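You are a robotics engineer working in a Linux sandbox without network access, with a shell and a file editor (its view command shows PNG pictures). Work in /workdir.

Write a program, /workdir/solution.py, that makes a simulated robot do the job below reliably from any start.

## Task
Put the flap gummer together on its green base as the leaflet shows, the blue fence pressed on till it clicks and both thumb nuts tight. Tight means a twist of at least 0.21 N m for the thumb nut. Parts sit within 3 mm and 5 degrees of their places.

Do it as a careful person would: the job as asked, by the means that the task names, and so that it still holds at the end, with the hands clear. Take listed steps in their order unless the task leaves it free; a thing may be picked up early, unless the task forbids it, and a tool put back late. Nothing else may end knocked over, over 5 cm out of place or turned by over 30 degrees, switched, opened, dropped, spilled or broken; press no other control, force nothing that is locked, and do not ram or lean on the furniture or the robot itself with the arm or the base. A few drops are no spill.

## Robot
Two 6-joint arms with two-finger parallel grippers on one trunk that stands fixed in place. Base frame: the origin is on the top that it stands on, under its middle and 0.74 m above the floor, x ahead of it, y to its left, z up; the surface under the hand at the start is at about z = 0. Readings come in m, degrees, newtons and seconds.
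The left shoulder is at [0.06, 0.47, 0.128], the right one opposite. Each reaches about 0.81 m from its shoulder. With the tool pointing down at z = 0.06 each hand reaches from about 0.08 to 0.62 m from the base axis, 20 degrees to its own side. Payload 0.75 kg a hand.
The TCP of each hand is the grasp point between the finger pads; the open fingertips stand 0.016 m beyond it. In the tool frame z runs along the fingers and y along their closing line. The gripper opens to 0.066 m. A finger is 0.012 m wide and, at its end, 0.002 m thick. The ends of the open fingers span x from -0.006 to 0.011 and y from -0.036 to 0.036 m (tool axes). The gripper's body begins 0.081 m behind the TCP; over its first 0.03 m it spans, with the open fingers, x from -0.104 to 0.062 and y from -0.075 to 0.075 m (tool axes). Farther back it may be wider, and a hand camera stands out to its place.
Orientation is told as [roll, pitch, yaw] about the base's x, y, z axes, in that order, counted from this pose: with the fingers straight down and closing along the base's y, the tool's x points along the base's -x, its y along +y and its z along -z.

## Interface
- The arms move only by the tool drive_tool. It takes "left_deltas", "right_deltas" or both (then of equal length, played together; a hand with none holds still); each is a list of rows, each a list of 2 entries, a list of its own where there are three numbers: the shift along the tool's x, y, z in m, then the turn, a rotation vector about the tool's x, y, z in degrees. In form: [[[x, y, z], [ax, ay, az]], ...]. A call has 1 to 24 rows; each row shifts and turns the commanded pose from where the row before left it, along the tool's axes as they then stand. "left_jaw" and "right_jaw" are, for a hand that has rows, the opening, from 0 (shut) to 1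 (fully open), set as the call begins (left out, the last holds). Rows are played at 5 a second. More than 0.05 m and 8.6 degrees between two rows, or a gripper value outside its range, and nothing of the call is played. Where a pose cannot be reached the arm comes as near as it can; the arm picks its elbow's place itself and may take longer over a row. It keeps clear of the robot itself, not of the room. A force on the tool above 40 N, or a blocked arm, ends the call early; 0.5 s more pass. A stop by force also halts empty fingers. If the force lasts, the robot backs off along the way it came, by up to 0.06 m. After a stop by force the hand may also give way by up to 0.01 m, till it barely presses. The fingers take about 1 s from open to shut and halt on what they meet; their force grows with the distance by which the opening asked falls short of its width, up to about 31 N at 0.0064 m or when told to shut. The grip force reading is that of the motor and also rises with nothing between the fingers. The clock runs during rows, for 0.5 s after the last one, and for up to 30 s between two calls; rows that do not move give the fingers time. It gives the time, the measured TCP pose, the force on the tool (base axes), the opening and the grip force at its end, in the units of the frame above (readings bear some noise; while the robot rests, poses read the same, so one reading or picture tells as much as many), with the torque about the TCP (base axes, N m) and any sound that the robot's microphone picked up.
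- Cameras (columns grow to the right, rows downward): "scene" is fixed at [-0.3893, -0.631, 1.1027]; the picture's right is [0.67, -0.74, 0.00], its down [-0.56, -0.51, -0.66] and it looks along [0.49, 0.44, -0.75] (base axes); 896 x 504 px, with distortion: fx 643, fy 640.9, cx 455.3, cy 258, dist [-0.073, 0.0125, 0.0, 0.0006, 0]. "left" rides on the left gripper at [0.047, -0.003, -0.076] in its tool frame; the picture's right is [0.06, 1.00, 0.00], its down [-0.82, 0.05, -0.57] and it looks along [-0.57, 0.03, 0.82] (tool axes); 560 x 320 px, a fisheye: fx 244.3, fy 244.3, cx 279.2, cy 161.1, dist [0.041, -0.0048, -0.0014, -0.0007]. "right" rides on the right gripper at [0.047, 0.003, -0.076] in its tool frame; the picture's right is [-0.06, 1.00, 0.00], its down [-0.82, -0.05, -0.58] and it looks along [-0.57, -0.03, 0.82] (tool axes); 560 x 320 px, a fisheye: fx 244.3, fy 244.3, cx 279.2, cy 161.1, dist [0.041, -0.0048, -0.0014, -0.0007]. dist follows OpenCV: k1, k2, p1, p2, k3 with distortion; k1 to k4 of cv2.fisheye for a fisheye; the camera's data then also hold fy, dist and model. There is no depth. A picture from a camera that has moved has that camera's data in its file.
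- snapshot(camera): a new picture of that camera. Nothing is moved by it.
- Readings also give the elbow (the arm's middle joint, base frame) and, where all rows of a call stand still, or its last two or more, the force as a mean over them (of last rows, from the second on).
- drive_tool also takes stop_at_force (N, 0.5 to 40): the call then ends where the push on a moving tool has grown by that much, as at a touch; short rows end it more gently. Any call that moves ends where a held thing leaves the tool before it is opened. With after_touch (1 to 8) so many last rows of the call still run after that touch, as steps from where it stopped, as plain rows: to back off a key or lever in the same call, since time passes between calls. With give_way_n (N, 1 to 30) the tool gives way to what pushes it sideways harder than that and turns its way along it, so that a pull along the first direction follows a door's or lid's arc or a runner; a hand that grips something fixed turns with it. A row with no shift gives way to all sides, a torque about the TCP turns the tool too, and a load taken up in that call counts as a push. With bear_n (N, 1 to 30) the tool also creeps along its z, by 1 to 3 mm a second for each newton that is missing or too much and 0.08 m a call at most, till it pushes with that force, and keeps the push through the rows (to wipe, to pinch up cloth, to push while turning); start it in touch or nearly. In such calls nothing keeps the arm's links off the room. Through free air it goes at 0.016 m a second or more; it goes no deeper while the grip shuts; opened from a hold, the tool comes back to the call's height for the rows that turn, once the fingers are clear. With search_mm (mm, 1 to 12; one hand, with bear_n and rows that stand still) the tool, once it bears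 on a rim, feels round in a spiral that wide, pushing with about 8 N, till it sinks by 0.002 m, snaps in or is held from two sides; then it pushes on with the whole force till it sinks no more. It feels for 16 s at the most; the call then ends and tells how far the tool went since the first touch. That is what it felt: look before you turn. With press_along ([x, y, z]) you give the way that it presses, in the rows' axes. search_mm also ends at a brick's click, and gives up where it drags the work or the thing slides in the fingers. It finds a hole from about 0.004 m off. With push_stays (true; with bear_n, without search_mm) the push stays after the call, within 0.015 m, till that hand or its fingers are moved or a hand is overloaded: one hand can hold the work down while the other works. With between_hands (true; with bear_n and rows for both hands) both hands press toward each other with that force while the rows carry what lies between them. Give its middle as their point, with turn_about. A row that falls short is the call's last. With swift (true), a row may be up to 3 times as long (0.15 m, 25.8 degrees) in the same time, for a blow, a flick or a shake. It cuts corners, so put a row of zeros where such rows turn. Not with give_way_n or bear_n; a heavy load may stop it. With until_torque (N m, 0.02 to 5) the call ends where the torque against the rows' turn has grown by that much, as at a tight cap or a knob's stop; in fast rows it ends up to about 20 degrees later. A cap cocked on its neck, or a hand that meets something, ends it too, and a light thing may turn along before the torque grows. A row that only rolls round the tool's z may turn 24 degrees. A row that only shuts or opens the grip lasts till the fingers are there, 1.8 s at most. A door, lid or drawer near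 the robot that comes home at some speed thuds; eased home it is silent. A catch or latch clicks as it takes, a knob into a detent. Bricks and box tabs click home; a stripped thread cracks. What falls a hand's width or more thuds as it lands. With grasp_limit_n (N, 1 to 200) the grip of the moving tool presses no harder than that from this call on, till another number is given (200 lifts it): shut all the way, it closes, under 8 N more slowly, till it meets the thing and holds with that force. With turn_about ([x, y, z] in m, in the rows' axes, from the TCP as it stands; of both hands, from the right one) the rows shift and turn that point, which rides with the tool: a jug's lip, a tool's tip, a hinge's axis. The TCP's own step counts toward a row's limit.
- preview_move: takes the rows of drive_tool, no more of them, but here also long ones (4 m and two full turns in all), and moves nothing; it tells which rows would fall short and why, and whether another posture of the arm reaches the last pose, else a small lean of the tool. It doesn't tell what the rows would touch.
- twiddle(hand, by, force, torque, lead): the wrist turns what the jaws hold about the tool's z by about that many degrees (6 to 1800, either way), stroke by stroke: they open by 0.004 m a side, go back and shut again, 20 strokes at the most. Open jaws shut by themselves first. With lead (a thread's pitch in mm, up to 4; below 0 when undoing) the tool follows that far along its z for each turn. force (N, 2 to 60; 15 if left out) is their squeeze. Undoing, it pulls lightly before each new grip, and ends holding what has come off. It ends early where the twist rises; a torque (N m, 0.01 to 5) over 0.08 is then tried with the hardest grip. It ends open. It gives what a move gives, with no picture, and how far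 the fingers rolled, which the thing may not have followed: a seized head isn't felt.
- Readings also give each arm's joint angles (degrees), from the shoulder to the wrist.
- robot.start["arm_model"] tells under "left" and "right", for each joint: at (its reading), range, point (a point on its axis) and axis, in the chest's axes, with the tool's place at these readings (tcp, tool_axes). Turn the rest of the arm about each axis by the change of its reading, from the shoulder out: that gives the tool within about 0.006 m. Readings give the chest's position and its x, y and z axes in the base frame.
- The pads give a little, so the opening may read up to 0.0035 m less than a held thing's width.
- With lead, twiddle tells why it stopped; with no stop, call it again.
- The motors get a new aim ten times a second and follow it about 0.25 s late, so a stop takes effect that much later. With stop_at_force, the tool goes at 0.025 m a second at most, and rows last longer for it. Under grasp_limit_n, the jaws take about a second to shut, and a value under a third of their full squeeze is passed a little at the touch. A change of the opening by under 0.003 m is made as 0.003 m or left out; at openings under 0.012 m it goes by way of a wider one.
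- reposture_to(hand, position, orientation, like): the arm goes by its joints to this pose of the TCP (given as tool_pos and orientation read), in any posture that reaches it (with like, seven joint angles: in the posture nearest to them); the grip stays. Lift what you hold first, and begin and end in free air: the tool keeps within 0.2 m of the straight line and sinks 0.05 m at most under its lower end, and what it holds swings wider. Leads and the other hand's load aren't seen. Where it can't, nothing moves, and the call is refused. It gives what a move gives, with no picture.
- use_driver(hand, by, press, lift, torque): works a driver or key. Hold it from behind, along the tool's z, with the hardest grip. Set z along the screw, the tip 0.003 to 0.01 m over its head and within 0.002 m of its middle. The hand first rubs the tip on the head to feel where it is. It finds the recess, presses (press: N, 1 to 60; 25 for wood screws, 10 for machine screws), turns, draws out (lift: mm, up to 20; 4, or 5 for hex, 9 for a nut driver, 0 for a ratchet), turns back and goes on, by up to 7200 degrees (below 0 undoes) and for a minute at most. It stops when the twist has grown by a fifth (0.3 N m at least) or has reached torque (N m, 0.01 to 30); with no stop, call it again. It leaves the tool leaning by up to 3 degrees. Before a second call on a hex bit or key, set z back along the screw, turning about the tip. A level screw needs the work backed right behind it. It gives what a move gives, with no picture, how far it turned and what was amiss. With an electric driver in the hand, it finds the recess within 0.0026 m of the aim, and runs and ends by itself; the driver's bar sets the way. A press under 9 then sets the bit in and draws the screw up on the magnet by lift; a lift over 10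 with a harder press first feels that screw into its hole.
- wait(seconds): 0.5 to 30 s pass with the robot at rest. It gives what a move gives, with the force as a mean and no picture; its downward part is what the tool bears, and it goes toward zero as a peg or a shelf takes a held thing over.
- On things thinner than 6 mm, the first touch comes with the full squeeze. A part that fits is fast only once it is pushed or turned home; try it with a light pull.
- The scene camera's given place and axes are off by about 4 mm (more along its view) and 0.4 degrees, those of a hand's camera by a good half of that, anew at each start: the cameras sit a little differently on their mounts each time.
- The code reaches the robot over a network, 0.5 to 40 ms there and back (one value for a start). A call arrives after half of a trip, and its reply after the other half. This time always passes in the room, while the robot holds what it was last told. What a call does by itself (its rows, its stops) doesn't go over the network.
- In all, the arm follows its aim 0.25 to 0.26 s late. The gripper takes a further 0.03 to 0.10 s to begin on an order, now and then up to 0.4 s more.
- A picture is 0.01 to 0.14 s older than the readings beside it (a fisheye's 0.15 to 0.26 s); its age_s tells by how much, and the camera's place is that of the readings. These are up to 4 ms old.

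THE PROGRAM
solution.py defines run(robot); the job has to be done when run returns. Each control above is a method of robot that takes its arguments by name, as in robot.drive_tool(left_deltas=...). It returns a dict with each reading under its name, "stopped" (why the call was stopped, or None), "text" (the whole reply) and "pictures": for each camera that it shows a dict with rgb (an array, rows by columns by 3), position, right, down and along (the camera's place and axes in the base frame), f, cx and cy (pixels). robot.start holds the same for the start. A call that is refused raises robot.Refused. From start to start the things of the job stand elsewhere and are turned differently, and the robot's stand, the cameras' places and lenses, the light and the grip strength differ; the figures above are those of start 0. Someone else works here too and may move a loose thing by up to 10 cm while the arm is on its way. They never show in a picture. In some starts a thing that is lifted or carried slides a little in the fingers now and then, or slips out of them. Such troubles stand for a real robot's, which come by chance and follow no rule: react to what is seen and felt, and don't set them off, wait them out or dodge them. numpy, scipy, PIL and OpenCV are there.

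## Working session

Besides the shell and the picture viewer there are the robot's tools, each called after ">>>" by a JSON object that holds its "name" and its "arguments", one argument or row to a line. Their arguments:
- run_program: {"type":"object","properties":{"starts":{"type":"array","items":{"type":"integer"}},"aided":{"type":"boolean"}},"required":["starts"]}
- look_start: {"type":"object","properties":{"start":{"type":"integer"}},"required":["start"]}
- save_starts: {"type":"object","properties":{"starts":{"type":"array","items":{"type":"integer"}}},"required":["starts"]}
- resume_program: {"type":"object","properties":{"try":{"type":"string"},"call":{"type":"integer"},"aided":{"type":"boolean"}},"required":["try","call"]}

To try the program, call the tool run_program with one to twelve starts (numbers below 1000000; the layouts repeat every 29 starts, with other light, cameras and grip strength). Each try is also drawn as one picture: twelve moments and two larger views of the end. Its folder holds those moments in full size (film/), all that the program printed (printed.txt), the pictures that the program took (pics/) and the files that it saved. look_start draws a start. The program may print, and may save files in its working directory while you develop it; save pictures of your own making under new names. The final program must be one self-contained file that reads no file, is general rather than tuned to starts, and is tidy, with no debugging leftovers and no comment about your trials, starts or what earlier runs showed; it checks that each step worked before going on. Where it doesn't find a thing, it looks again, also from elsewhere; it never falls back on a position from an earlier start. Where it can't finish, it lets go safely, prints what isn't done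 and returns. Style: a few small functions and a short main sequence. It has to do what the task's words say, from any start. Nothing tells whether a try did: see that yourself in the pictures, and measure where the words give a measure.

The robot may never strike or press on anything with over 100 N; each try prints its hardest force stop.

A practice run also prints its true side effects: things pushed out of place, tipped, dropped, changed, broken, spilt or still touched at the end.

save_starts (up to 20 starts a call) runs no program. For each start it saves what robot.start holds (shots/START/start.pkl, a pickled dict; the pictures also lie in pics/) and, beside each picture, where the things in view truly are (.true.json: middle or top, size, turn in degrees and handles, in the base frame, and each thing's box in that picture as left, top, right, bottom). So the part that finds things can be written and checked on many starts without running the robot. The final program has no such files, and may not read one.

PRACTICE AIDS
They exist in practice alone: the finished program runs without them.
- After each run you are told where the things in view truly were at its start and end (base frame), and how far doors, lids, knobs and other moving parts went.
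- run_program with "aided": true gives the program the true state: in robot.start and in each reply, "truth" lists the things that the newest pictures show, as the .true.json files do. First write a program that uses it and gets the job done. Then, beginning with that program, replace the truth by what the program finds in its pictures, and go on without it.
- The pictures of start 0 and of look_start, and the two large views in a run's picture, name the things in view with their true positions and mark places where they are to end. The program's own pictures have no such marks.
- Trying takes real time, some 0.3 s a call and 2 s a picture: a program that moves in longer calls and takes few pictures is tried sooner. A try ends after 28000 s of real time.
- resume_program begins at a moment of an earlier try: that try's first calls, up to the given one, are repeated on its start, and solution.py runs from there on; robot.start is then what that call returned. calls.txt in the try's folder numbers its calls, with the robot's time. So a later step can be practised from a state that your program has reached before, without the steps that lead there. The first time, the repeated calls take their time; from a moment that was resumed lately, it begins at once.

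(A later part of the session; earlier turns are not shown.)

```bash
cd /workdir && cat src/c_vision.py
```

```text
# ---------------------------------------------------------------- pictures

class View:
    """A picture, scaled so that the table reads (1, 1, 1), with its camera and what hides parts of it."""

    def __init__(self, picture, camera, hiding=()):
        self.pose, self.hiding = camera, list(hiding)
        self.focal = np.array([picture['f'], picture['fy']])
        self.centre = np.array([picture['cx'], picture['cy']])
        self.dist, self.fisheye = np.array(picture['dist'], float), picture['model'] == 'fisheye'
        self.rgb, self.range = picture['rgb'], 0.6 if self.fisheye else 3.0
        self.size = np.array(self.rgb.shape[1::-1])
        self.image = self.rgb.astype(np.float32) / self.table_colour()

    def lens(self, square):
        k = self.dist if self.fisheye else np.r_[self.dist[[0, 1, 4]], 0]
        return 1 + square * (k[0] + square * (k[1] + square * (k[2] + square * k[3])))

    def project(self, points):
        """Pixels of points in the room."""
        X = (points - self.pose[:3, 3]) @ self.pose[:3, :3]
        r = np.hypot(X[..., 0], X[..., 1]) + 1e-9
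        off_axis = np.minimum(np.arctan2(r, X[..., 2]), 1.5 if self.fisheye else 1.0)
        a = off_axis if self.fisheye else np.tan(off_axis)
        return X[..., :2] * (a * self.lens(a * a) / r)[..., None] * self.focal + self.centre

    def rays(self, pixels):
        m = (pixels - self.centre) / self.focal
        a = r = norm(m, axis=-1) + 1e-9
        for _ in range(4):
            a = r / self.lens(np.minimum(a * a, 2.2))
        a = a if self.fisheye else np.arctan(a)
        return np.concatenate([m * (np.sin(a) / r)[..., None], np.cos(a)[..., None]], -1) @ self.pose[:3, :3].T

    def ground(self, pixels, z=0.0):
        """Where the rays of these pixels meet the level z."""
        rays, eye = self.rays(pixels), self.pose[:3, 3]
        return eye + rays * ((z - eye[2]) / np.minimum(rays[..., 2], -0.02))[..., None]

    def inside(self, pixels, margin=3):
        within = ((pixels >= margin) & (pixels < self.size - 1 - margin)).all(-1)
        return within & (norm(pixels - self.centre, axis=-1) < 276 - margin) if self.fisheye else within

    def grid(self, gap):
        return np.stack(np.meshgrid(*(np.arange(0, n, gap) for n in self.size)), -1)

    def table_colour(self):
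        """The commonest tint among the light pixels; those count most that look at the middle of the table."""
        rgb = self.rgb[::4, ::4].reshape(-1, 3).astype(np.float32) + 1
        x, y, _ = self.ground(self.grid(4)).reshape(-1, 3).T
        light = rgb[:, 1] > 0.62 * np.percentile(rgb[:, 1], 92)
        rgb, weight = rgb[light], 1 / (1 + ((x[light] - 0.25) / 0.25) ** 4 + (y[light] / 0.5) ** 4)
        tints = np.log(rgb / rgb[:, 1:2])
        near = norm(tints - tints[::len(tints) // 100 + 1, None], axis=-1) < 0.04
        return np.median(rgb[near[(near @ weight).argmax()]], axis=0)

    @cached_property
    def clear(self):
        """Which pixels show the room, and not the fingers or the lens's rim."""
        pixels = self.grid(4).astype(float) + 1.5
        hidden = self.trace(self.rays(pixels).reshape(-1, 3), self.hiding)[1].reshape(pixels.shape[:2]) >= 0
        hidden = cv2.dilate((hidden | ~self.inside(pixels, 0)).astype(np.uint8), np.ones((3, 3)))
        return cv2.resize(1 - hidden, tuple(self.size), interpolation=cv2.INTER_NEAREST).astype(np.float32)

    @lru_cache(maxsize=6)
    def slope(self, blur):
        """Colour gradients along the columns and rows, scaled to the height of a step."""
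        soft = cv2.GaussianBlur(self.image, (0, 0), blur) * np.float32(np.hypot(blur, 1.3) * 2.5 / 8)
        return np.stack([cv2.Sobel(soft, -1, 1, 0), cv2.Sobel(soft, -1, 0, 1)], 2)

    def trace(self, rays, bodies):
        """For each ray: the distance to the nearest body, that body's number, its colour and its normal."""
        depth, which = np.full(len(rays), np.inf), np.full(len(rays), -1)
        colour, normal = np.tile(SHADED_TABLE, (len(rays), 1)), np.tile(UP, (len(rays), 1))
        for index, (shape, T) in enumerate(bodies):
            d, face = shape.cast(apply(inv(T), self.pose[:3, 3]), rays @ T[:3, :3], T[2, 3] > 0.02)
            hit = d < depth
            depth[hit], which[hit] = d[hit], index
            colour[hit] = np.array([COLOURS[name][:4] for name in shape.colours])[shape.owner[face[hit]]]
            normal[hit] = shape.normals[face[hit]] @ T[:3, :3].T if shape.faceted else UP
        colour[:, :3] *= 0.68 + 0.32 * normal[:, 2:]
        return depth, which, colour, normal


class Edges:
    """Points along the visible edges of some bodies, with the step in colour to expect across each."""

    def __init__(self, view, bodies, around=(), gap=2.5, most=900):
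        eye = view.pose[:3, 3]
        ends = np.vstack([apply(T, shape.ends[shape.outline(apply(inv(T), eye))]) for shape, T in bodies])
        tips = view.project(ends)
        length = np.minimum(norm(tips[:, 1] - tips[:, 0], axis=1), 500)
        total = np.r_[0, np.cumsum(length)]
        marks = np.arange(gap / 2, total[-1], max(gap, total[-1] / most / 3))
        i = np.searchsorted(total, marks) - 1
        along = ends[i, 1] - ends[i, 0]
        points = ends[i, 0] + along * ((marks - total[i]) / length[i])[:, None]
        keep = view.inside(view.project(points))
        points, along = points[keep], along[keep]
        pixels = view.project(points)
        across = unit(view.project(points + 1e-3 * along) - pixels)[:, ::-1] * [1, -1]
        rays = view.rays(pixels + np.array([0, -1, 1])[:, None, None] * across).reshape(-1, 3)
        depth, which, colour, normal = (a.reshape(3, len(points), *a.shape[1:])
                                        for a in view.trace(rays, [*bodies, *around]))
        distance = norm(points - eye, axis=1)
        ours = (which >= 0) & (which < len(bodies))
        keep = (depth[0] > distance - 1.2 * MM) & ours[1:].any(0) & (ours | (depth > distance - 4 * MM)).all(0)
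        change = colour[2, :, :3] - colour[1, :, :3]
        keep &= (norm(change, axis=1) > 0.12) | ((normal[1] * normal[2]).sum(1) < 0.7)
        for margin in (-3, 3):
            keep[keep] = view.trace(view.rays(pixels[keep] + margin * across[keep]), view.hiding)[1] < 0
        self.points, self.pixels, self.across = points[keep], pixels[keep], across[keep]
        change = change[keep]
        self.expected = unit(change - 0.7 * change.mean(1, keepdims=True))
        self.height = (change * self.expected).sum(1)
        self.sure = np.minimum(self.height / 0.18, 1) * colour[1:, keep, 3].min(0)
        shaded = self.points[:, 2] < min(ends[..., 2].min() + 2.5 * MM, 9 * MM)
        self.weight = np.where(shaded, 0.25, 1.0) * (self.sure + 0.2)

    def response(self, steps):
        """How well measured colour steps (edge by sample by 3) fit the expected ones."""
        signed = (steps * self.expected[:, None]).sum(-1)
        return self.sure[:, None] * signed + (1 - self.sure[:, None]) * norm(steps, axis=-1)

    def motion(self, view, frame):
        """Pixel shifts of the points for each of the six small motions of a frame."""
        local = apply(inv(frame), self.points)
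        moved = [view.project(apply(frame @ step(d), local)) for d in np.eye(6) * 1e-5]
        return (np.stack(moved, -1) - self.pixels[..., None]) / 1e-5

    def match(self, view, reach):
        """Distance across each edge to the step that fits best, and that step's height."""
        offsets = np.arange(-reach - 0.5, reach + 0.51, 0.5)
        where = (self.pixels[:, None] + offsets[:, None] * self.across[:, None]).astype(np.float32)
        slopes = view.slope(0.8)
        steps = sum(cv2.remap(slopes[:, :, k], where, None, cv2.INTER_CUBIC) * self.across[:, k, None, None]
                    for k in (0, 1))
        g = np.maximum(self.response(steps), 0)
        before, here, after = g[:, :-2], g[:, 1:-1], g[:, 2:]
        peaks = ((here >= before) & (here > after)) * here
        best = (np.sqrt(peaks) * np.exp(-0.8 * (offsets[1:-1] / reach) ** 2)).argmax(1)
        fine = 0.25 * (before - after) / np.minimum(before - 2 * here + after, -1e-6)
        rows = np.arange(len(best))
        return offsets[1:-1][best] + np.clip(fine[rows, best], -0.3, 0.3), peaks[rows, best]


def spread(shift, turn):
    """The covariance of a pose that may be off by so many mm and degrees, about or along each axis."""
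    return np.diag(np.r_[np.ones(3) * shift * MM, np.ones(3) * turn * DEG] ** 2)


def seen_from(T, doubt):
    """The covariance of a frame's pose, turned into that of a frame that rides on it at T."""
    slopes = vector(inv(T) @ np.array([step(d) for d in np.eye(6) * 1e-4]) @ T).T / 1e-4
    return slopes @ doubt @ slopes.T


class Fit:
    """A fitted pose with its information matrix; how many edge points agree, what share of all, and of those across its x."""

    def __init__(self, T, information=np.zeros((6, 6)), agree=np.zeros(1), weights=1.0, crosswise=1.0):
        self.pose, self.information, self.count = T, information, agree.sum()
        self.share, self.ends = (np.sum(agree * w) / np.sum(w) for w in (weights, weights * (crosswise + 1e-3)))


def search_edges(view, edges, frame, doubt):
    """The small motion of a frame that lays the edges best on the picture, by sampling ever more narrowly."""
    random = np.random.default_rng(0)
    pick = np.sort(random.permutation(len(edges.points))[:260])
    motion, sure = edges.motion(view, frame)[pick], edges.sure[pick, None]
    height, across = edges.height[pick, None], edges.across[pick]
    mean, root = np.zeros(6), np.linalg.cholesky(doubt)
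    for count in (1500, 700, 400, 300, 300):
        blur = np.clip(np.median(norm(motion @ root, axis=(1, 2))) / 4, 1, 4).round()
        tries = np.vstack([mean, mean + random.normal(size=(count, 6)) @ root.T])
        at = edges.pixels[pick, :, None] + motion @ tries.T
        u, v = (np.clip(at[:, k] + 0.5, 0, view.size[k] - 1).astype(int) for k in (0, 1))
        steps = np.einsum('ptkc,pk->ptc', view.slope(blur)[v, u], across.astype(np.float32))
        signed = np.einsum('ptc,pc->pt', steps, edges.expected[pick])
        response = sure * signed + (1 - sure) * norm(steps, axis=-1)
        weight = np.sqrt(height + 0.1) * edges.weight[pick, None]
        score = (weight * np.tanh(1.5 * response / (height + 0.15))).sum(0) / weight.sum()
        score -= 0.004 * (tries @ inv(doubt) * tries).sum(1)
        best = tries[np.argsort(-score)[:count // 40]]
        mean = best[:3].mean(0)
        root = np.linalg.cholesky(0.9 * np.cov(best.T) + 0.1 * root @ root.T)
    return best[0]


def fit_pose(view, bodies, doubt, around=(), coarse=True):
    """Move bodies together till their edges lie on the picture. doubt: the covariance of the first one's pose."""
    first = frame = bodies[0][1]
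    for reach in ((None, 3.5, 2.5, 2.0) if coarse else (3.5, 2.5, 2.0)):
        edges = Edges(view, [(shape, frame @ inv(first) @ T) for shape, T in bodies], around)
        if len(edges.points) < 12:
            return Fit(first)
        if reach is None:
            frame = frame @ step(search_edges(view, edges, frame, doubt))
            continue
        offset, height = edges.match(view, reach)
        motion = edges.motion(view, frame)
        slope = np.einsum('pk,pkm->pm', edges.across, motion)
        weight, change = np.clip((height - 0.02) / 0.14, 0, 1) * edges.weight, np.zeros(6)
        prior, gone = inv(doubt), vector(inv(first) @ frame)
        for _ in range(8):
            robust = weight / (1 + ((offset - slope @ change) / (0.22 * reach)) ** 2)
            information = slope.T @ (slope * robust[:, None])
            change = np.linalg.solve(information + prior, slope.T @ (robust * offset) - prior @ gone)
        frame = frame @ step(change)
        agree = (abs(offset - slope @ change) < 1.0) & (height > 0.025 + 0.2 * edges.height * edges.sure)
        result = Fit(frame, information, agree, edges.weight, (slope[:, 0] / norm(motion[..., 0], axis=1)) ** 4)
    return result


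def likeness(image, name):
    """How well each pixel has a colour of the kit, from 0 to 1."""
    *colour, _, hue_range, light_range = COLOURS[name]
    total = image.sum(-1, keepdims=True) + 0.02
    hue = ((image / total - np.float32(colour) / sum(colour)) ** 2).sum(-1) / hue_range ** 2
    light = np.log(total[..., 0] / sum(colour)) ** 2 / light_range ** 2
    return 1 / (1 + (hue + light) ** 2)


def match_probes(probes, yaws, cell):
    """The best sum of probes (map, x, y, weight) about each cell of some maps, and the turn at which it comes."""
    pad = int(max(np.hypot(x, y) for _, x, y, _ in probes) / cell) + 2
    padded = {id(layer): np.pad(layer.astype(np.float32), pad) for layer, *_ in probes}
    h, w = probes[0][0].shape
    best, turn = np.zeros((2, h, w), np.float32)
    for yaw in yaws:
        score = np.zeros_like(best)
        for layer, x, y, weight in probes:
            j, i = (apply(flat(yaw=yaw), np.array([x, y, 0]))[:2] / cell).round().astype(int) + pad
            cv2.scaleAdd(padded[id(layer)][i:i + h, j:j + w], weight, score, score)
        turn[score > best], best = yaw, np.maximum(best, score)
    return best, turn


def spot(view, kind, middle, reach, most=4, covers=()):
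    """Likely poses, with scores, of a kind that lies within reach of a point, on its level: by its colour, outline and holes."""
    length, width, top = kind.face
    cell = max(2.5 * MM, width / 12 * (kind.holes is None))
    steps = np.arange(-reach - length / 2, reach + length / 2, cell)
    cells = np.stack(np.meshgrid(middle[0] + steps, middle[1] + steps, middle[2] + top), -1)[:, :, 0].astype(np.float32)
    pixels = view.project(cells).astype(np.float32)
    clear = view.clear.copy()
    for shape, T in covers:
        cv2.fillConvexPoly(clear, cv2.convexHull(view.project(apply(T, shape.ends[:72, 0])).astype(np.int32)), 0)
    seen = cv2.remap(clear, pixels, None, cv2.INTER_NEAREST) * (norm(cells - view.pose[:3, 3], axis=-1) < view.range)
    x, y, w, h = cv2.boundingRect(seen.astype(np.uint8))
    if min(w, h) < 8:
        return []
    cells, pixels, seen = (a[y:y + h, x:x + w] for a in (cells, pixels, seen))
    image = cv2.remap(view.image, pixels, None, cv2.INTER_LINEAR)
    like = (likeness(image, kind.colour) - 0.5) * seen
    face, rim = cv2.blur(like, (int(0.4 * width / cell) * 2 + 1,) * 2), cv2.blur(like, (3, 3))
    along, gap = np.linspace(-1, 1, int(length / width) + 1), 2.2 * cell
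    probes = [(face, a * (length - width) / 2, 0, 1 / len(along)) for a in along]
    probes += [(rim, a * length * 0.4, s * (width / 2 + gap), -0.1) for a in (-1, 0, 1) for s in BOTH]
    probes += [(rim, s * (length / 2 + gap), t * width / 4, -0.1) for s in BOTH for t in BOTH]
    if kind.holes is not None:
        grey = image.mean(-1) + 0.03
        dots = 1 - grey / cv2.morphologyEx(grey, cv2.MORPH_CLOSE, cv2.getStructuringElement(cv2.MORPH_ELLIPSE, (7, 7)))
        dots = np.minimum(cv2.GaussianBlur(dots * seen, (0, 0), 1.0), 0.4)
        probes += [(dots, s * kind.holes * MM, 0, 0.6) for s in BOTH]
    yaws = np.linspace(-0.1, 0.1, 5) if kind is BASE else np.arange(0, np.pi, 3.5 * cell / length)
    best, turn = match_probes(probes, yaws, cell)
    peaks = (best >= cv2.dilate(best, np.ones((9, 9)))) & (best > 0.3) & (norm(cells[..., :2] - middle[:2], axis=-1) < reach)
    found = sorted(zip(best[peaks], turn[peaks], cells[peaks]), key=lambda peak: -peak[0])[:most]
    return [(score, flat(*at[:2], middle[2] + kind.rise, yaw)) for score, yaw, at in found]


def showing(view, pixels, shape, T, around, name):
    """The picture at those of some pixels where a shape would show the colour of this name."""
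    pixels = pixels[view.inside(pixels)]
    _, which, colour, _ = view.trace(view.rays(pixels), [(shape, T), *around, *view.hiding])
    shown = (which == 0) & (norm(unit(colour[:, :3]) - unit(np.array(COLOURS[name][:3])), axis=1) < 1e-3)
    u, v = pixels[shown].round().astype(int).T
    return view.image[v, u]


def colour_match(view, kind, T, around):
    """How well the picture has a part's colour where the part would show."""
    corners = view.project(apply(T, kind.shape.ends[:, 0]))
    pixels = np.stack(np.meshgrid(*np.linspace(corners.min(0), corners.max(0), 40).T), -1).reshape(-1, 2)
    like = likeness(showing(view, pixels, kind.shape, T, around, kind.colour), kind.colour)
    return like.sum() / max(len(like), 12)


def marked(view, kind, T, around):
    """How surely the black knob or the steel pins at one end of a part show where they should: from -1 to 1."""
    core = kind.mark.ends[:, 0]
    red, green, blue = showing(view, view.project(apply(T, core)), kind.shape, T, around, kind.mark.colours[0]).T
    there, needed = green < np.minimum(0.48, 1.2 * red), 0.55
    if kind is FEED:
        beside = np.vstack([core * [1, 1, 0] + [0, s * 8 * MM, kind.face[2]] for s in BOTH])
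        board = showing(view, view.project(apply(T, beside)), kind.shape, T, around, kind.colour)
        there, needed = blue > max(0.73, 1.13 * np.median(np.r_[0.6, board[:, 2] / (board[:, 0] + 1e-3)])) * red, 0.22
    return np.clip(5 * (there - needed).sum(), -len(there), len(there)) / (len(there) + 0.3 * len(core))


def fit_part(view, kind, T, around=(), slide=4, depth=3, tilt=1):
    """Fit a part that lies near the pose T, and tell how well it has its colours."""
    doubt = spread([slide, slide, 1], [min(tilt, 2), tilt, 3.5])
    ray = unit(apply(inv(T), view.pose[:3, 3]))
    doubt[:3, :3] += np.outer(ray, ray) * (depth * MM / ray[2]) ** 2
    fit = fit_pose(view, [(kind.shape, T)], doubt, around)
    fit.colour = colour_match(view, kind, fit.pose, around)
    return fit


def fit_either_way(view, kind, T, around, *doubts):
    """Fit a part, and turn it round if its ends differ and show the other way round."""
    fit = fit_part(view, kind, T, around, *doubts)
    other = fit.pose @ flat(yaw=np.pi)
    if kind.symmetry > 1 or fit.share < 0.45:
        return fit
    if not kind.mark:
        other = fit_part(view, kind, other, around, *doubts)
        return other if other.share > fit.share + 0.04 else fit
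    turned = marked(view, kind, other, around) > marked(view, kind, fit.pose, around) + 0.3
    return fit_part(view, kind, other, around, *doubts) if turned else fit
```

```bash
cd /workdir && cat src/d_arm.py src/e_room.py
```

```text
# ---------------------------------------------------------------- arms

STILL = [[0, 0, 0], [0, 0, 0]]
LIMITS = {'left': np.array([[-75.7, -40, 20, -85, 15, -168], [64.7, 79, 160, 85, 123, 168]]) * DEG,
          'right': np.array([[-64.7, -40, 20, -85, 15, -168], [75.7, 79, 160, 85, 123, 168]]) * DEG}
LEVERS = np.array([0.45, 0.45, 0.3, 0.2, 0.2, 0.14])


def hand_balls():
    """Balls that fill the shut hand, with some room to spare round its body: x, y, z, radius and the finger's side."""
    balls = [(x, y, -84, 19, 0) for x in (-7, 7) for y in np.linspace(-63, 63, 8)]
    balls += [(x, y, -101, 18, 0) for x in (-68, -83, -98) for y in (-11, 11)]
    balls += [(52, 0, -82, 15, 0), (40, 0, -98, 22, 0), (-5, 0, -114, 42, 0), (-85, 0, -122, 36, 0)]
    balls += [(0, 0, z, 42, 0) for z in (-150, -185, -220)]
    for z in (14.5, 11, 6, 0, -8, -18, -30, -43, -58):
        t = min((16 - z) / 61, 1.1)
        r = max(0.4 + 11 * t, 1.2)
        balls += [(x, s * (4 * t + r), z, r, s) for x in np.linspace(r - 4 - 16 * t, 10 + 16 * t - r, 3) for s in BOTH]
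    return np.array(balls) * [MM, MM, MM, MM, 1]


HAND = hand_balls()


def about(axis, angles):
    """Rotation matrices about the y (1) or z (2) axis."""
    R = np.zeros(np.shape(angles) + (3, 3))
    i, j = (axis + 1) % 3, (axis + 2) % 3
    R[..., axis, axis] = 1
    R[..., i, i] = R[..., j, j] = np.cos(angles)
    R[..., j, i] = np.sin(angles)
    R[..., i, j] = -R[..., j, i]
    return R


class Linkage:
    """An arm's geometry. Its six angles: swivel, upper arm from upright, elbow, forearm roll, wrist, hand roll."""

    def __init__(self, start, side):
        model = start['arm_model'][side]
        chain = np.array([model['point'][1], model['point'][3], model['point'][5], model['tcp']])
        self.shoulder = chain[0] + start['chest position']
        self.upper, self.fore, self.hand = norm(np.diff(chain, axis=0), axis=1)

    def joints(self, q):
        """Elbow, wrist and the forearm's axes."""
        swivel = about(2, q[..., 0])
        forearm = swivel @ about(1, q[..., 1] + q[..., 2])
        elbow = self.shoulder + self.upper * (swivel @ about(1, q[..., 1]))[..., 2]
        return elbow, elbow + self.fore * forearm[..., 2], forearm

    def forward(self, q):
        _, wrist, forearm = self.joints(q)
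        T = np.tile(np.eye(4), q.shape[:-1] + (1, 1))
        T[..., :3, :3] = forearm @ about(2, q[..., 3]) @ about(1, q[..., 4]) @ about(2, q[..., 5])
        T[..., :3, 3] = wrist + self.hand * T[..., :3, 2]
        return T

    def inverse(self, T):
        """Angles for tool poses; out of reach, the elbow comes out straight."""
        x, y, z = np.moveaxis(T[..., :3, 3] - self.hand * T[..., :3, 2] - self.shoulder, -1, 0)
        a, b = self.upper, self.fore
        elbow = np.arccos(np.clip((x * x + y * y + z * z - a * a - b * b) / (2 * a * b), -1, 1))
        upper = np.arctan2(np.hypot(x, y), z) - np.arctan2(b * np.sin(elbow), a + b * np.cos(elbow))
        swivel = np.arctan2(y, x)
        M = (about(2, swivel) @ about(1, upper + elbow)).swapaxes(-1, -2) @ T[..., :3, :3]
        return np.stack([swivel, upper, elbow, np.arctan2(M[..., 1, 2], M[..., 0, 2]),
                         np.arccos(np.clip(M[..., 2, 2], -1, 1)), np.arctan2(M[..., 2, 1], -M[..., 2, 0])], -1)

    def clearance(self, q, width, things, load=np.zeros((0, 3)), most=0.04):
        """The least gap to some things in each posture, for the arm and the points of a load in its hand."""
        tool, (elbow, wrist, _) = self.forward(q), self.joints(q)
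        hand = np.vstack([HAND, np.pad(load, ((0, 0), (0, 2)))])
        local = hand[:, :3] + np.multiply.outer(width, np.outer(hand[:, 4], [0, 0.5, 0]))
        corner = self.shoulder + (about(2, q[:, 0]) @ about(1, q[:, 1] - 0.2))[..., 2] * 0.3
        links = [corner, *(elbow + (wrist - elbow) * t for t in np.linspace(0, 0.85, 6))]
        balls = np.concatenate([local @ tool[:, :3, :3].swapaxes(1, 2) + tool[:, None, :3, 3], np.stack(links, 1)], 1)
        return clearance(balls, np.r_[hand[:, 3], [0.055] * len(links)], things, most)


def camera_pose(picture):
    u, _, v = np.linalg.svd(np.array([picture['right'], picture['down'], picture['along']]).T)
    T = pose(picture['position'])
    T[:3, :3] = u @ v
    return T


class Arm(Linkage):
    """One arm. The motors' angles are in read; q and tool are what they truly stand for."""

    def __init__(self, robot, side):
        super().__init__(robot.start, side)
        self.robot, self.side = robot, side
        self.offsets, self.sightings, self.postures, self.setbacks = np.zeros(7), [], [], []
        self.take(robot.start)
        self.command, self.adrift, self.learned = self.read, True, np.zeros((2, 6))
        self.part = self.held = self.grip = self.span = None
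        self.sounds, self.haven = [], self.q
        picture = robot.start['pictures'][side]
        self.mount = inv(self.tool) @ camera_pose(picture)
        view = View(picture, self.mount)
        fingers = fit_pose(view, [(finger_shape(self.width), np.eye(4))], spread(3, 0.12))
        self.mount = inv(fingers.pose) @ self.mount
        self.window = View(picture, self.mount, [(finger_shape(self.width), np.eye(4))])
        self.openness = np.minimum(cv2.distanceTransform(np.pad(self.window.clear, 1).astype(np.uint8), cv2.DIST_L2, 3) / 25, 1)

    def take(self, reply):
        turn = Rotation.from_euler('xyz', reply[self.side + '_orientation'], degrees=True).as_rotvec()
        self.read = self.inverse(pose(reply[self.side + '_tool_pos'], turn) @ DOWN)
        self.push, self.twist = reply[self.side + '_contact_force'][2], reply[self.side + '_wrist_torque'][2]
        self.width, self.reply = reply[self.side + '_width'], reply

    def error(self, q, offsets=None):
        """How far the joints are from their readings: a constant part, and a sag that grows with the reach."""
        offsets = self.offsets if offsets is None else offsets
        error = q * 0 + offsets[:6]
        error[..., 1] += offsets[6] * (np.sin(q[..., 1]) - 0.4)
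        return error

    @property
    def q(self):
        return self.read + self.error(self.read)

    @property
    def tool(self):
        return self.forward(self.q)

    def room(self, q):
        """How far each joint is from the end of its range."""
        read, (low, high) = q - self.error(q), LIMITS[self.side]
        return np.minimum(read - low, high - read)

    def allows(self, q):
        return self.room(q).min(-1) > 0

    def setback(self, what):
        """A trouble for which the present posture may be to blame, so that others are preferred from now on."""
        self.setbacks.append(self.q)
        return Trouble(what)

    def call(self, control, **arguments):
        """Use one of the robot's controls; gives why it stopped short, if it did."""
        try:
            self.take(getattr(self.robot, control)(**arguments))
        except self.robot.Refused as refusal:
            raise Trouble(f'{control} was refused: {refusal}')
        self.sounds.append(self.reply.get('heard') or '')
        return self.reply['stopped'] or next((text for name, text in self.reply.items() if 'out of reach' in name), None)

    def drive(self, rows, **options):
        why = self.call('drive_tool', **{self.side + '_deltas': rows}, **options)
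        if why or 'bear_n' in options:
            self.reset()
        return why

    def reset(self):
        """Set the motors' aim anew to where the arm stands: a stop or a search leaves it at some unknown place."""
        down = np.clip((self.inverse(raised(self.tool, -2 * MM)) - self.q) / (0.05 * DEG), -1, 1)
        self.command, self.adrift = self.read + self.lead(self.q, down * np.clip(0.3 + self.push / 10, 0, 1)), True
        aim = self.forward(self.command)
        turn = Rotation.from_matrix((aim @ DOWN)[:3, :3]).as_euler('xyz', degrees=True)
        with suppress(Trouble):
            self.adrift = bool(self.call('reposture_to', hand=self.side, position=aim[:3, 3].tolist(),
                                         orientation=turn.tolist(), like=self.reply[self.side + '_joint angles']))

    def heard(self, sound):
        return any(sound in text for text in self.sounds)

    def rows(self, aims):
        """Rows for drive_tool that lead the motors by the joints through some angles."""
        path = [self.command]
        for aim in aims:
            line = self.forward(np.linspace(path[-1], aim, 21))
            d = vector(inv(line[:-1]) @ line[1:]) * 20
            count = max(norm(d[:, :3], axis=1).max() / 0.042, norm(d[:, 3:], axis=1).max() / (8.2 * DEG))
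            path += list(np.linspace(path[-1], aim, int(count) + 2)[1:])
        poses = self.forward(np.array(path))
        return [[d[:3].tolist(), (d[3:] / DEG).tolist()] for d in (vector(inv(a) @ b) for a, b in zip(poses, poses[1:]))]

    def play(self, aims=(), hold=0, jaw=None, **options):
        """Aim the motors at these angles in turn, then stand for some rows."""
        rows = self.rows(aims) + [STILL] * hold
        if jaw is not None:
            options[self.side + '_jaw'] = float(min(jaw / 0.066, 1))
        for first in range(0, len(rows), 24):
            if why := self.drive(rows[first:first + 24], **options):
                raise (Trouble if 'held thing' in why else self.setback)(f'the {self.side} arm stopped: {why}')
        self.command = aims[-1] if len(aims) else self.command
        if abs(self.command - self.read).max() > 6 * DEG:
            self.reset()
            raise self.setback(f'the {self.side} arm did not get where it was sent')

    def lead(self, q, way):
        """How far a motor's aim has to be ahead of its joint: against the load, and against friction on its way."""
        upper, fore = np.sin(q[..., 1, None]), np.sin(q[..., 1, None] + q[..., 2, None])
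        load = [0, 0.49, 0.12, 0, 0, 0] - upper * [0, 0.95, 0, 0, 0, 0] - fore * [0, 1.08, 0.77, 0, 0, 0]
        friction = [0.24, 0.4, 0.48, 0.12, 0.17, 0.28] + abs(upper) * [0, 0.53, 0, 0, 0, 0]
        return load * DEG + self.learned[0] + way * np.maximum(friction * DEG + self.learned[1], 0)

    def steer(self, postures, learn=False, **options):
        """Take the joints through some postures; in free air, learn from how short of the last one they end."""
        q = np.vstack([self.q, *postures])
        way = np.clip(np.diff(q, axis=0) * len(postures) / (0.05 * DEG), -1, 1)
        self.play(q[1:] - self.error(q[1:]) + self.lead(q[1:], way), **options)
        short = np.clip(q[-1] - self.q, -0.4 * DEG, 0.4 * DEG)
        if learn and not self.adrift:
            self.learned = np.clip(self.learned + 0.15 * np.array([short, short * way[-1]]), -0.5 * DEG, 0.5 * DEG)

    def glide(self, T, pace=8 * MM, learn=True, **options):
        """Go gently and straight to a pose."""
        d = vector(inv(self.tool) @ T)
        count = int(max(norm(d[:3]), norm(d[3:]) * 0.15) / pace) + 1
        q = self.inverse(np.array([self.tool @ step(d * k) for k in np.linspace(0, 1, count + 1)]))
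        if (self.room(q[-1]) < np.array([-0.6, -2, -7, -20, -2, -6]) * DEG).any() or abs(np.diff(q, axis=0)).max() > 1:
            raise self.setback(f'the {self.side} arm does not reach')
        self.steer(q[1:], learn, **options)

    def trim(self, goal, held, tolerance):
        """Turn the wrist's joints, which move finest, till a dip would bring a held frame to a goal."""
        for _ in range(5):
            q, change = self.q, np.zeros(6)
            for _ in range(2):
                frames = self.forward(q + change + np.eye(7, 6, -1) * 1e-4) @ held
                misses = vector(inv(goal) @ frames)[:, [0, 1, 2, 5]] * [1, 1, 1, 0.06]
                slopes = (misses[1:] - misses[0]).T / 1e-4 * [0, 1, 0, 1, 1, 1]
                change -= np.linalg.solve(slopes.T @ slopes + np.eye(6) * 1e-4, slopes.T @ misses[0])
            change[1] = 0
            say('      trim', (change / DEG).round(2), (slopes @ change / MM).round(1))  # dev
            if norm((slopes @ change)[[0, 1, 3]]) < tolerance:
                break
            self.steer([q + np.clip(change, -2 * DEG, 2 * DEG)], learn=True, hold=1)

    def dip(self, depth, learn=False):
        """Lower the hand by the upper arm alone, which adds no error to the side."""
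        turn = depth / norm(self.tool[:2, 3] - self.shoulder[:2]) * np.eye(6)[1]
        self.steer(np.linspace(self.q, self.q + turn, int(abs(depth) / (4 * MM)) + 2)[1:], learn)

    def roll(self, angle, pace, **options):
        """Roll the hand to an angle, pace degrees a row; gives why it stopped short, if it did."""
        turn = (angle - self.command[5]) / DEG
        count = int(abs(turn) / pace) + 1
        self.command = np.r_[self.command[:5], angle]
        return self.drive([[[0, 0, 0], [0, 0, turn / count]]] * count + [STILL], **options)

    def bear(self, force, rows, **options):
        """Press straight down, going as far as that takes it."""
        below = self.inverse(raised(self.tool, -0.02))
        way = unit(apply(inv(self.forward(self.read)), self.forward(below - self.error(below))[:3, 3]))
        self.drive([STILL] * rows, bear_n=force, press_along=way.tolist(), **options)
        say('      bear', force, options, brief(self.reply, self.side), 'ADRIFT' * self.adrift)  # dev

    def look(self):
        picture = self.robot.snapshot(camera=self.side)['pictures'][self.side]
        return View(picture, self.tool @ self.mount, [(finger_shape(self.width), self.tool)])

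    def note(self, view, fit):
        """Keep a sighting of the base, in place of any from much the same posture."""
        slopes = vector(inv(fit.pose) @ self.forward(self.q + np.eye(6) * 1e-4) @ inv(self.tool) @ fit.pose).T / 1e-4
        noise = inv(fit.information + np.eye(6) * 100) + slopes @ slopes.T * (0.2 * DEG) ** 2 + np.eye(6) * 1e-7
        self.sightings = [s for s in self.sightings if abs(s[0] - self.read).max() > 0.1]
        self.sightings.append((self.read, inv(self.tool) @ fit.pose, inv(np.linalg.cholesky(noise))))

    def misses(self, offsets, base):
        """How badly offsets and a pose of the base explain the sightings, in standard deviations."""
        prior = offsets / np.array([1.5, 1.5, 1.5, 2.5, 2.5, 2.5, 1]) / DEG
        if not self.sightings:
            return prior
        read, seen, weight = map(np.array, zip(*self.sightings))
        misses = np.einsum('nij,nj->ni', weight, vector(inv(self.forward(read + self.error(read, offsets)) @ seen) @ base))
        return np.r_[prior, (misses / (1 + (misses ** 2).sum(1, keepdims=True) / 30) ** 0.25).ravel()]


def calibrate(arms, base):
    """Fit both arms' joint offsets and the base's place to all sightings of the base; gives that place."""
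    def misses(x):
        return np.concatenate([arm.misses(own, flat(x[0], x[1], 0, x[2])) for arm, own in zip(arms, x[3:].reshape(2, -1))])

    x = least_squares(misses, np.r_[base[:2, 3], heading(base), arms[0].offsets, arms[1].offsets], x_scale=0.01, max_nfev=10).x
    arms[0].offsets, arms[1].offsets = x[3:].reshape(2, -1)
    return flat(x[0], x[1], 0, x[2])


# ---------------------------------------------------------------- the room

STAND = Shape(box(0, 100, -212, 212, 0, 305, 'white'))


def upright(height, T, pad):
    return Thing(Shape(slab(1, 1, 0, height, 'black')), T, pad)


def level_at(height):
    return Thing(Shape(slab(4000, 4000, -1000, 0, 'table')), flat(z=height))


class Room:
    """A chart of where the table is bare, and the walls, leaflets and parts of the robot that stand on it."""

    CELL = 5 * MM

    def __init__(self, arms):
        self.cells = np.stack(np.meshgrid(np.arange(-0.15, 0.95, self.CELL), np.arange(-0.9, 1.0, self.CELL), 0), -1)[:, :, 0]
        self.sum, self.weight = np.zeros((2, *self.cells.shape[:2]))
        self.known = self.sum > 0
        self.robot = [upright(20, flat(), 0.054), upright(70, flat(), 0.042), upright(500, flat(z=0.095) @ tilted(lean=-19), 0.03)]
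        self.robot += [upright(26, flat(*arm.shoulder[:2]), 0.12) for arm in arms]
        self.span = abs(arms[0].shoulder[1]) + 0.105

    def chart(self, view):
        pixels = view.project(self.cells).astype(np.float32)
        distance = norm(self.cells - view.pose[:3, 3], axis=-1)
        weight = cv2.remap(view.clear, pixels, None, cv2.INTER_NEAREST) * (distance < view.range + 0.1) / distance ** 8
        self.sum += weight * cv2.remap(likeness(cv2.GaussianBlur(view.image, (0, 0), 1), 'table'), pixels, None, cv2.INTER_LINEAR)
        self.weight += weight
        self.bare = cv2.morphologyEx((self.sum > 0.62 * self.weight).astype(np.uint8), cv2.MORPH_OPEN, np.ones((2, 2))) > 0
        self.erase([])
        x, y, _ = self.cells[self.free > 0.02].T
        self.corner = np.array([max(x.max(), 0.6), max(y.max(), self.span - 0.02)]) + 0.02
        walls = Shape(box(0, 1000, -3000, 1000, -1000, 2000, 'table'), box(-3000, 1000, 0, 1000, -1000, 2000, 'table'))
        self.leaflets = self.find_leaflets()
        self.things = [*self.robot, Thing(walls, flat(*self.corner)), *self.leaflets]

    def erase(self, things):
        """Take things that are known by themselves off the chart, with their shadows."""
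        self.known |= clearance(self.cells[:, :, None] + 0.01 * UP, 0, things) < 0.02
        self.free = cv2.distanceTransform((self.bare | self.known).astype(np.uint8), cv2.DIST_L2, 5) * self.CELL

    def find_leaflets(self):
        """Leaflets lean back toward the wall from a long straight edge with bare table before it and at its ends."""
        layer = cv2.GaussianBlur(np.where(self.weight > 0, self.bare - 0.5, 0), (0, 0), 1.5)
        probes = [(layer, x, y, weight / 27) for y in np.linspace(-0.19, 0.19, 9)
                  for x, weight in ((-0.01, 1), (0.01, -1), (0.06, -0.5), (0.12, -0.5))]
        probes += [(layer, 0.015, s * y, weight / 9) for s in BOTH for y, weight in ((0.222, 1), (0.198, -1))]
        best, turn = match_probes(probes, np.arange(-10, 10.1) * DEG, self.CELL)
        best *= abs(self.corner[0] - 0.22 - self.cells[..., 0]) < 0.11
        peaks = (best >= cv2.dilate(best, np.ones((81, 41)))) & (best > 0.4)
        return [Thing(STAND, flat(*at, yaw) @ tilted(lean=26)) for at, yaw in zip(self.cells[peaks], turn[peaks])]

    def room_at(self, points):
        """How far these points are from anything but bare table."""
        j, i, _ = np.moveaxis(((points - self.cells[0, 0]) / self.CELL).round().astype(int), -1, 0)
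        return self.free[np.clip(i, 0, self.free.shape[0] - 1), np.clip(j, 0, self.free.shape[1] - 1)]
```

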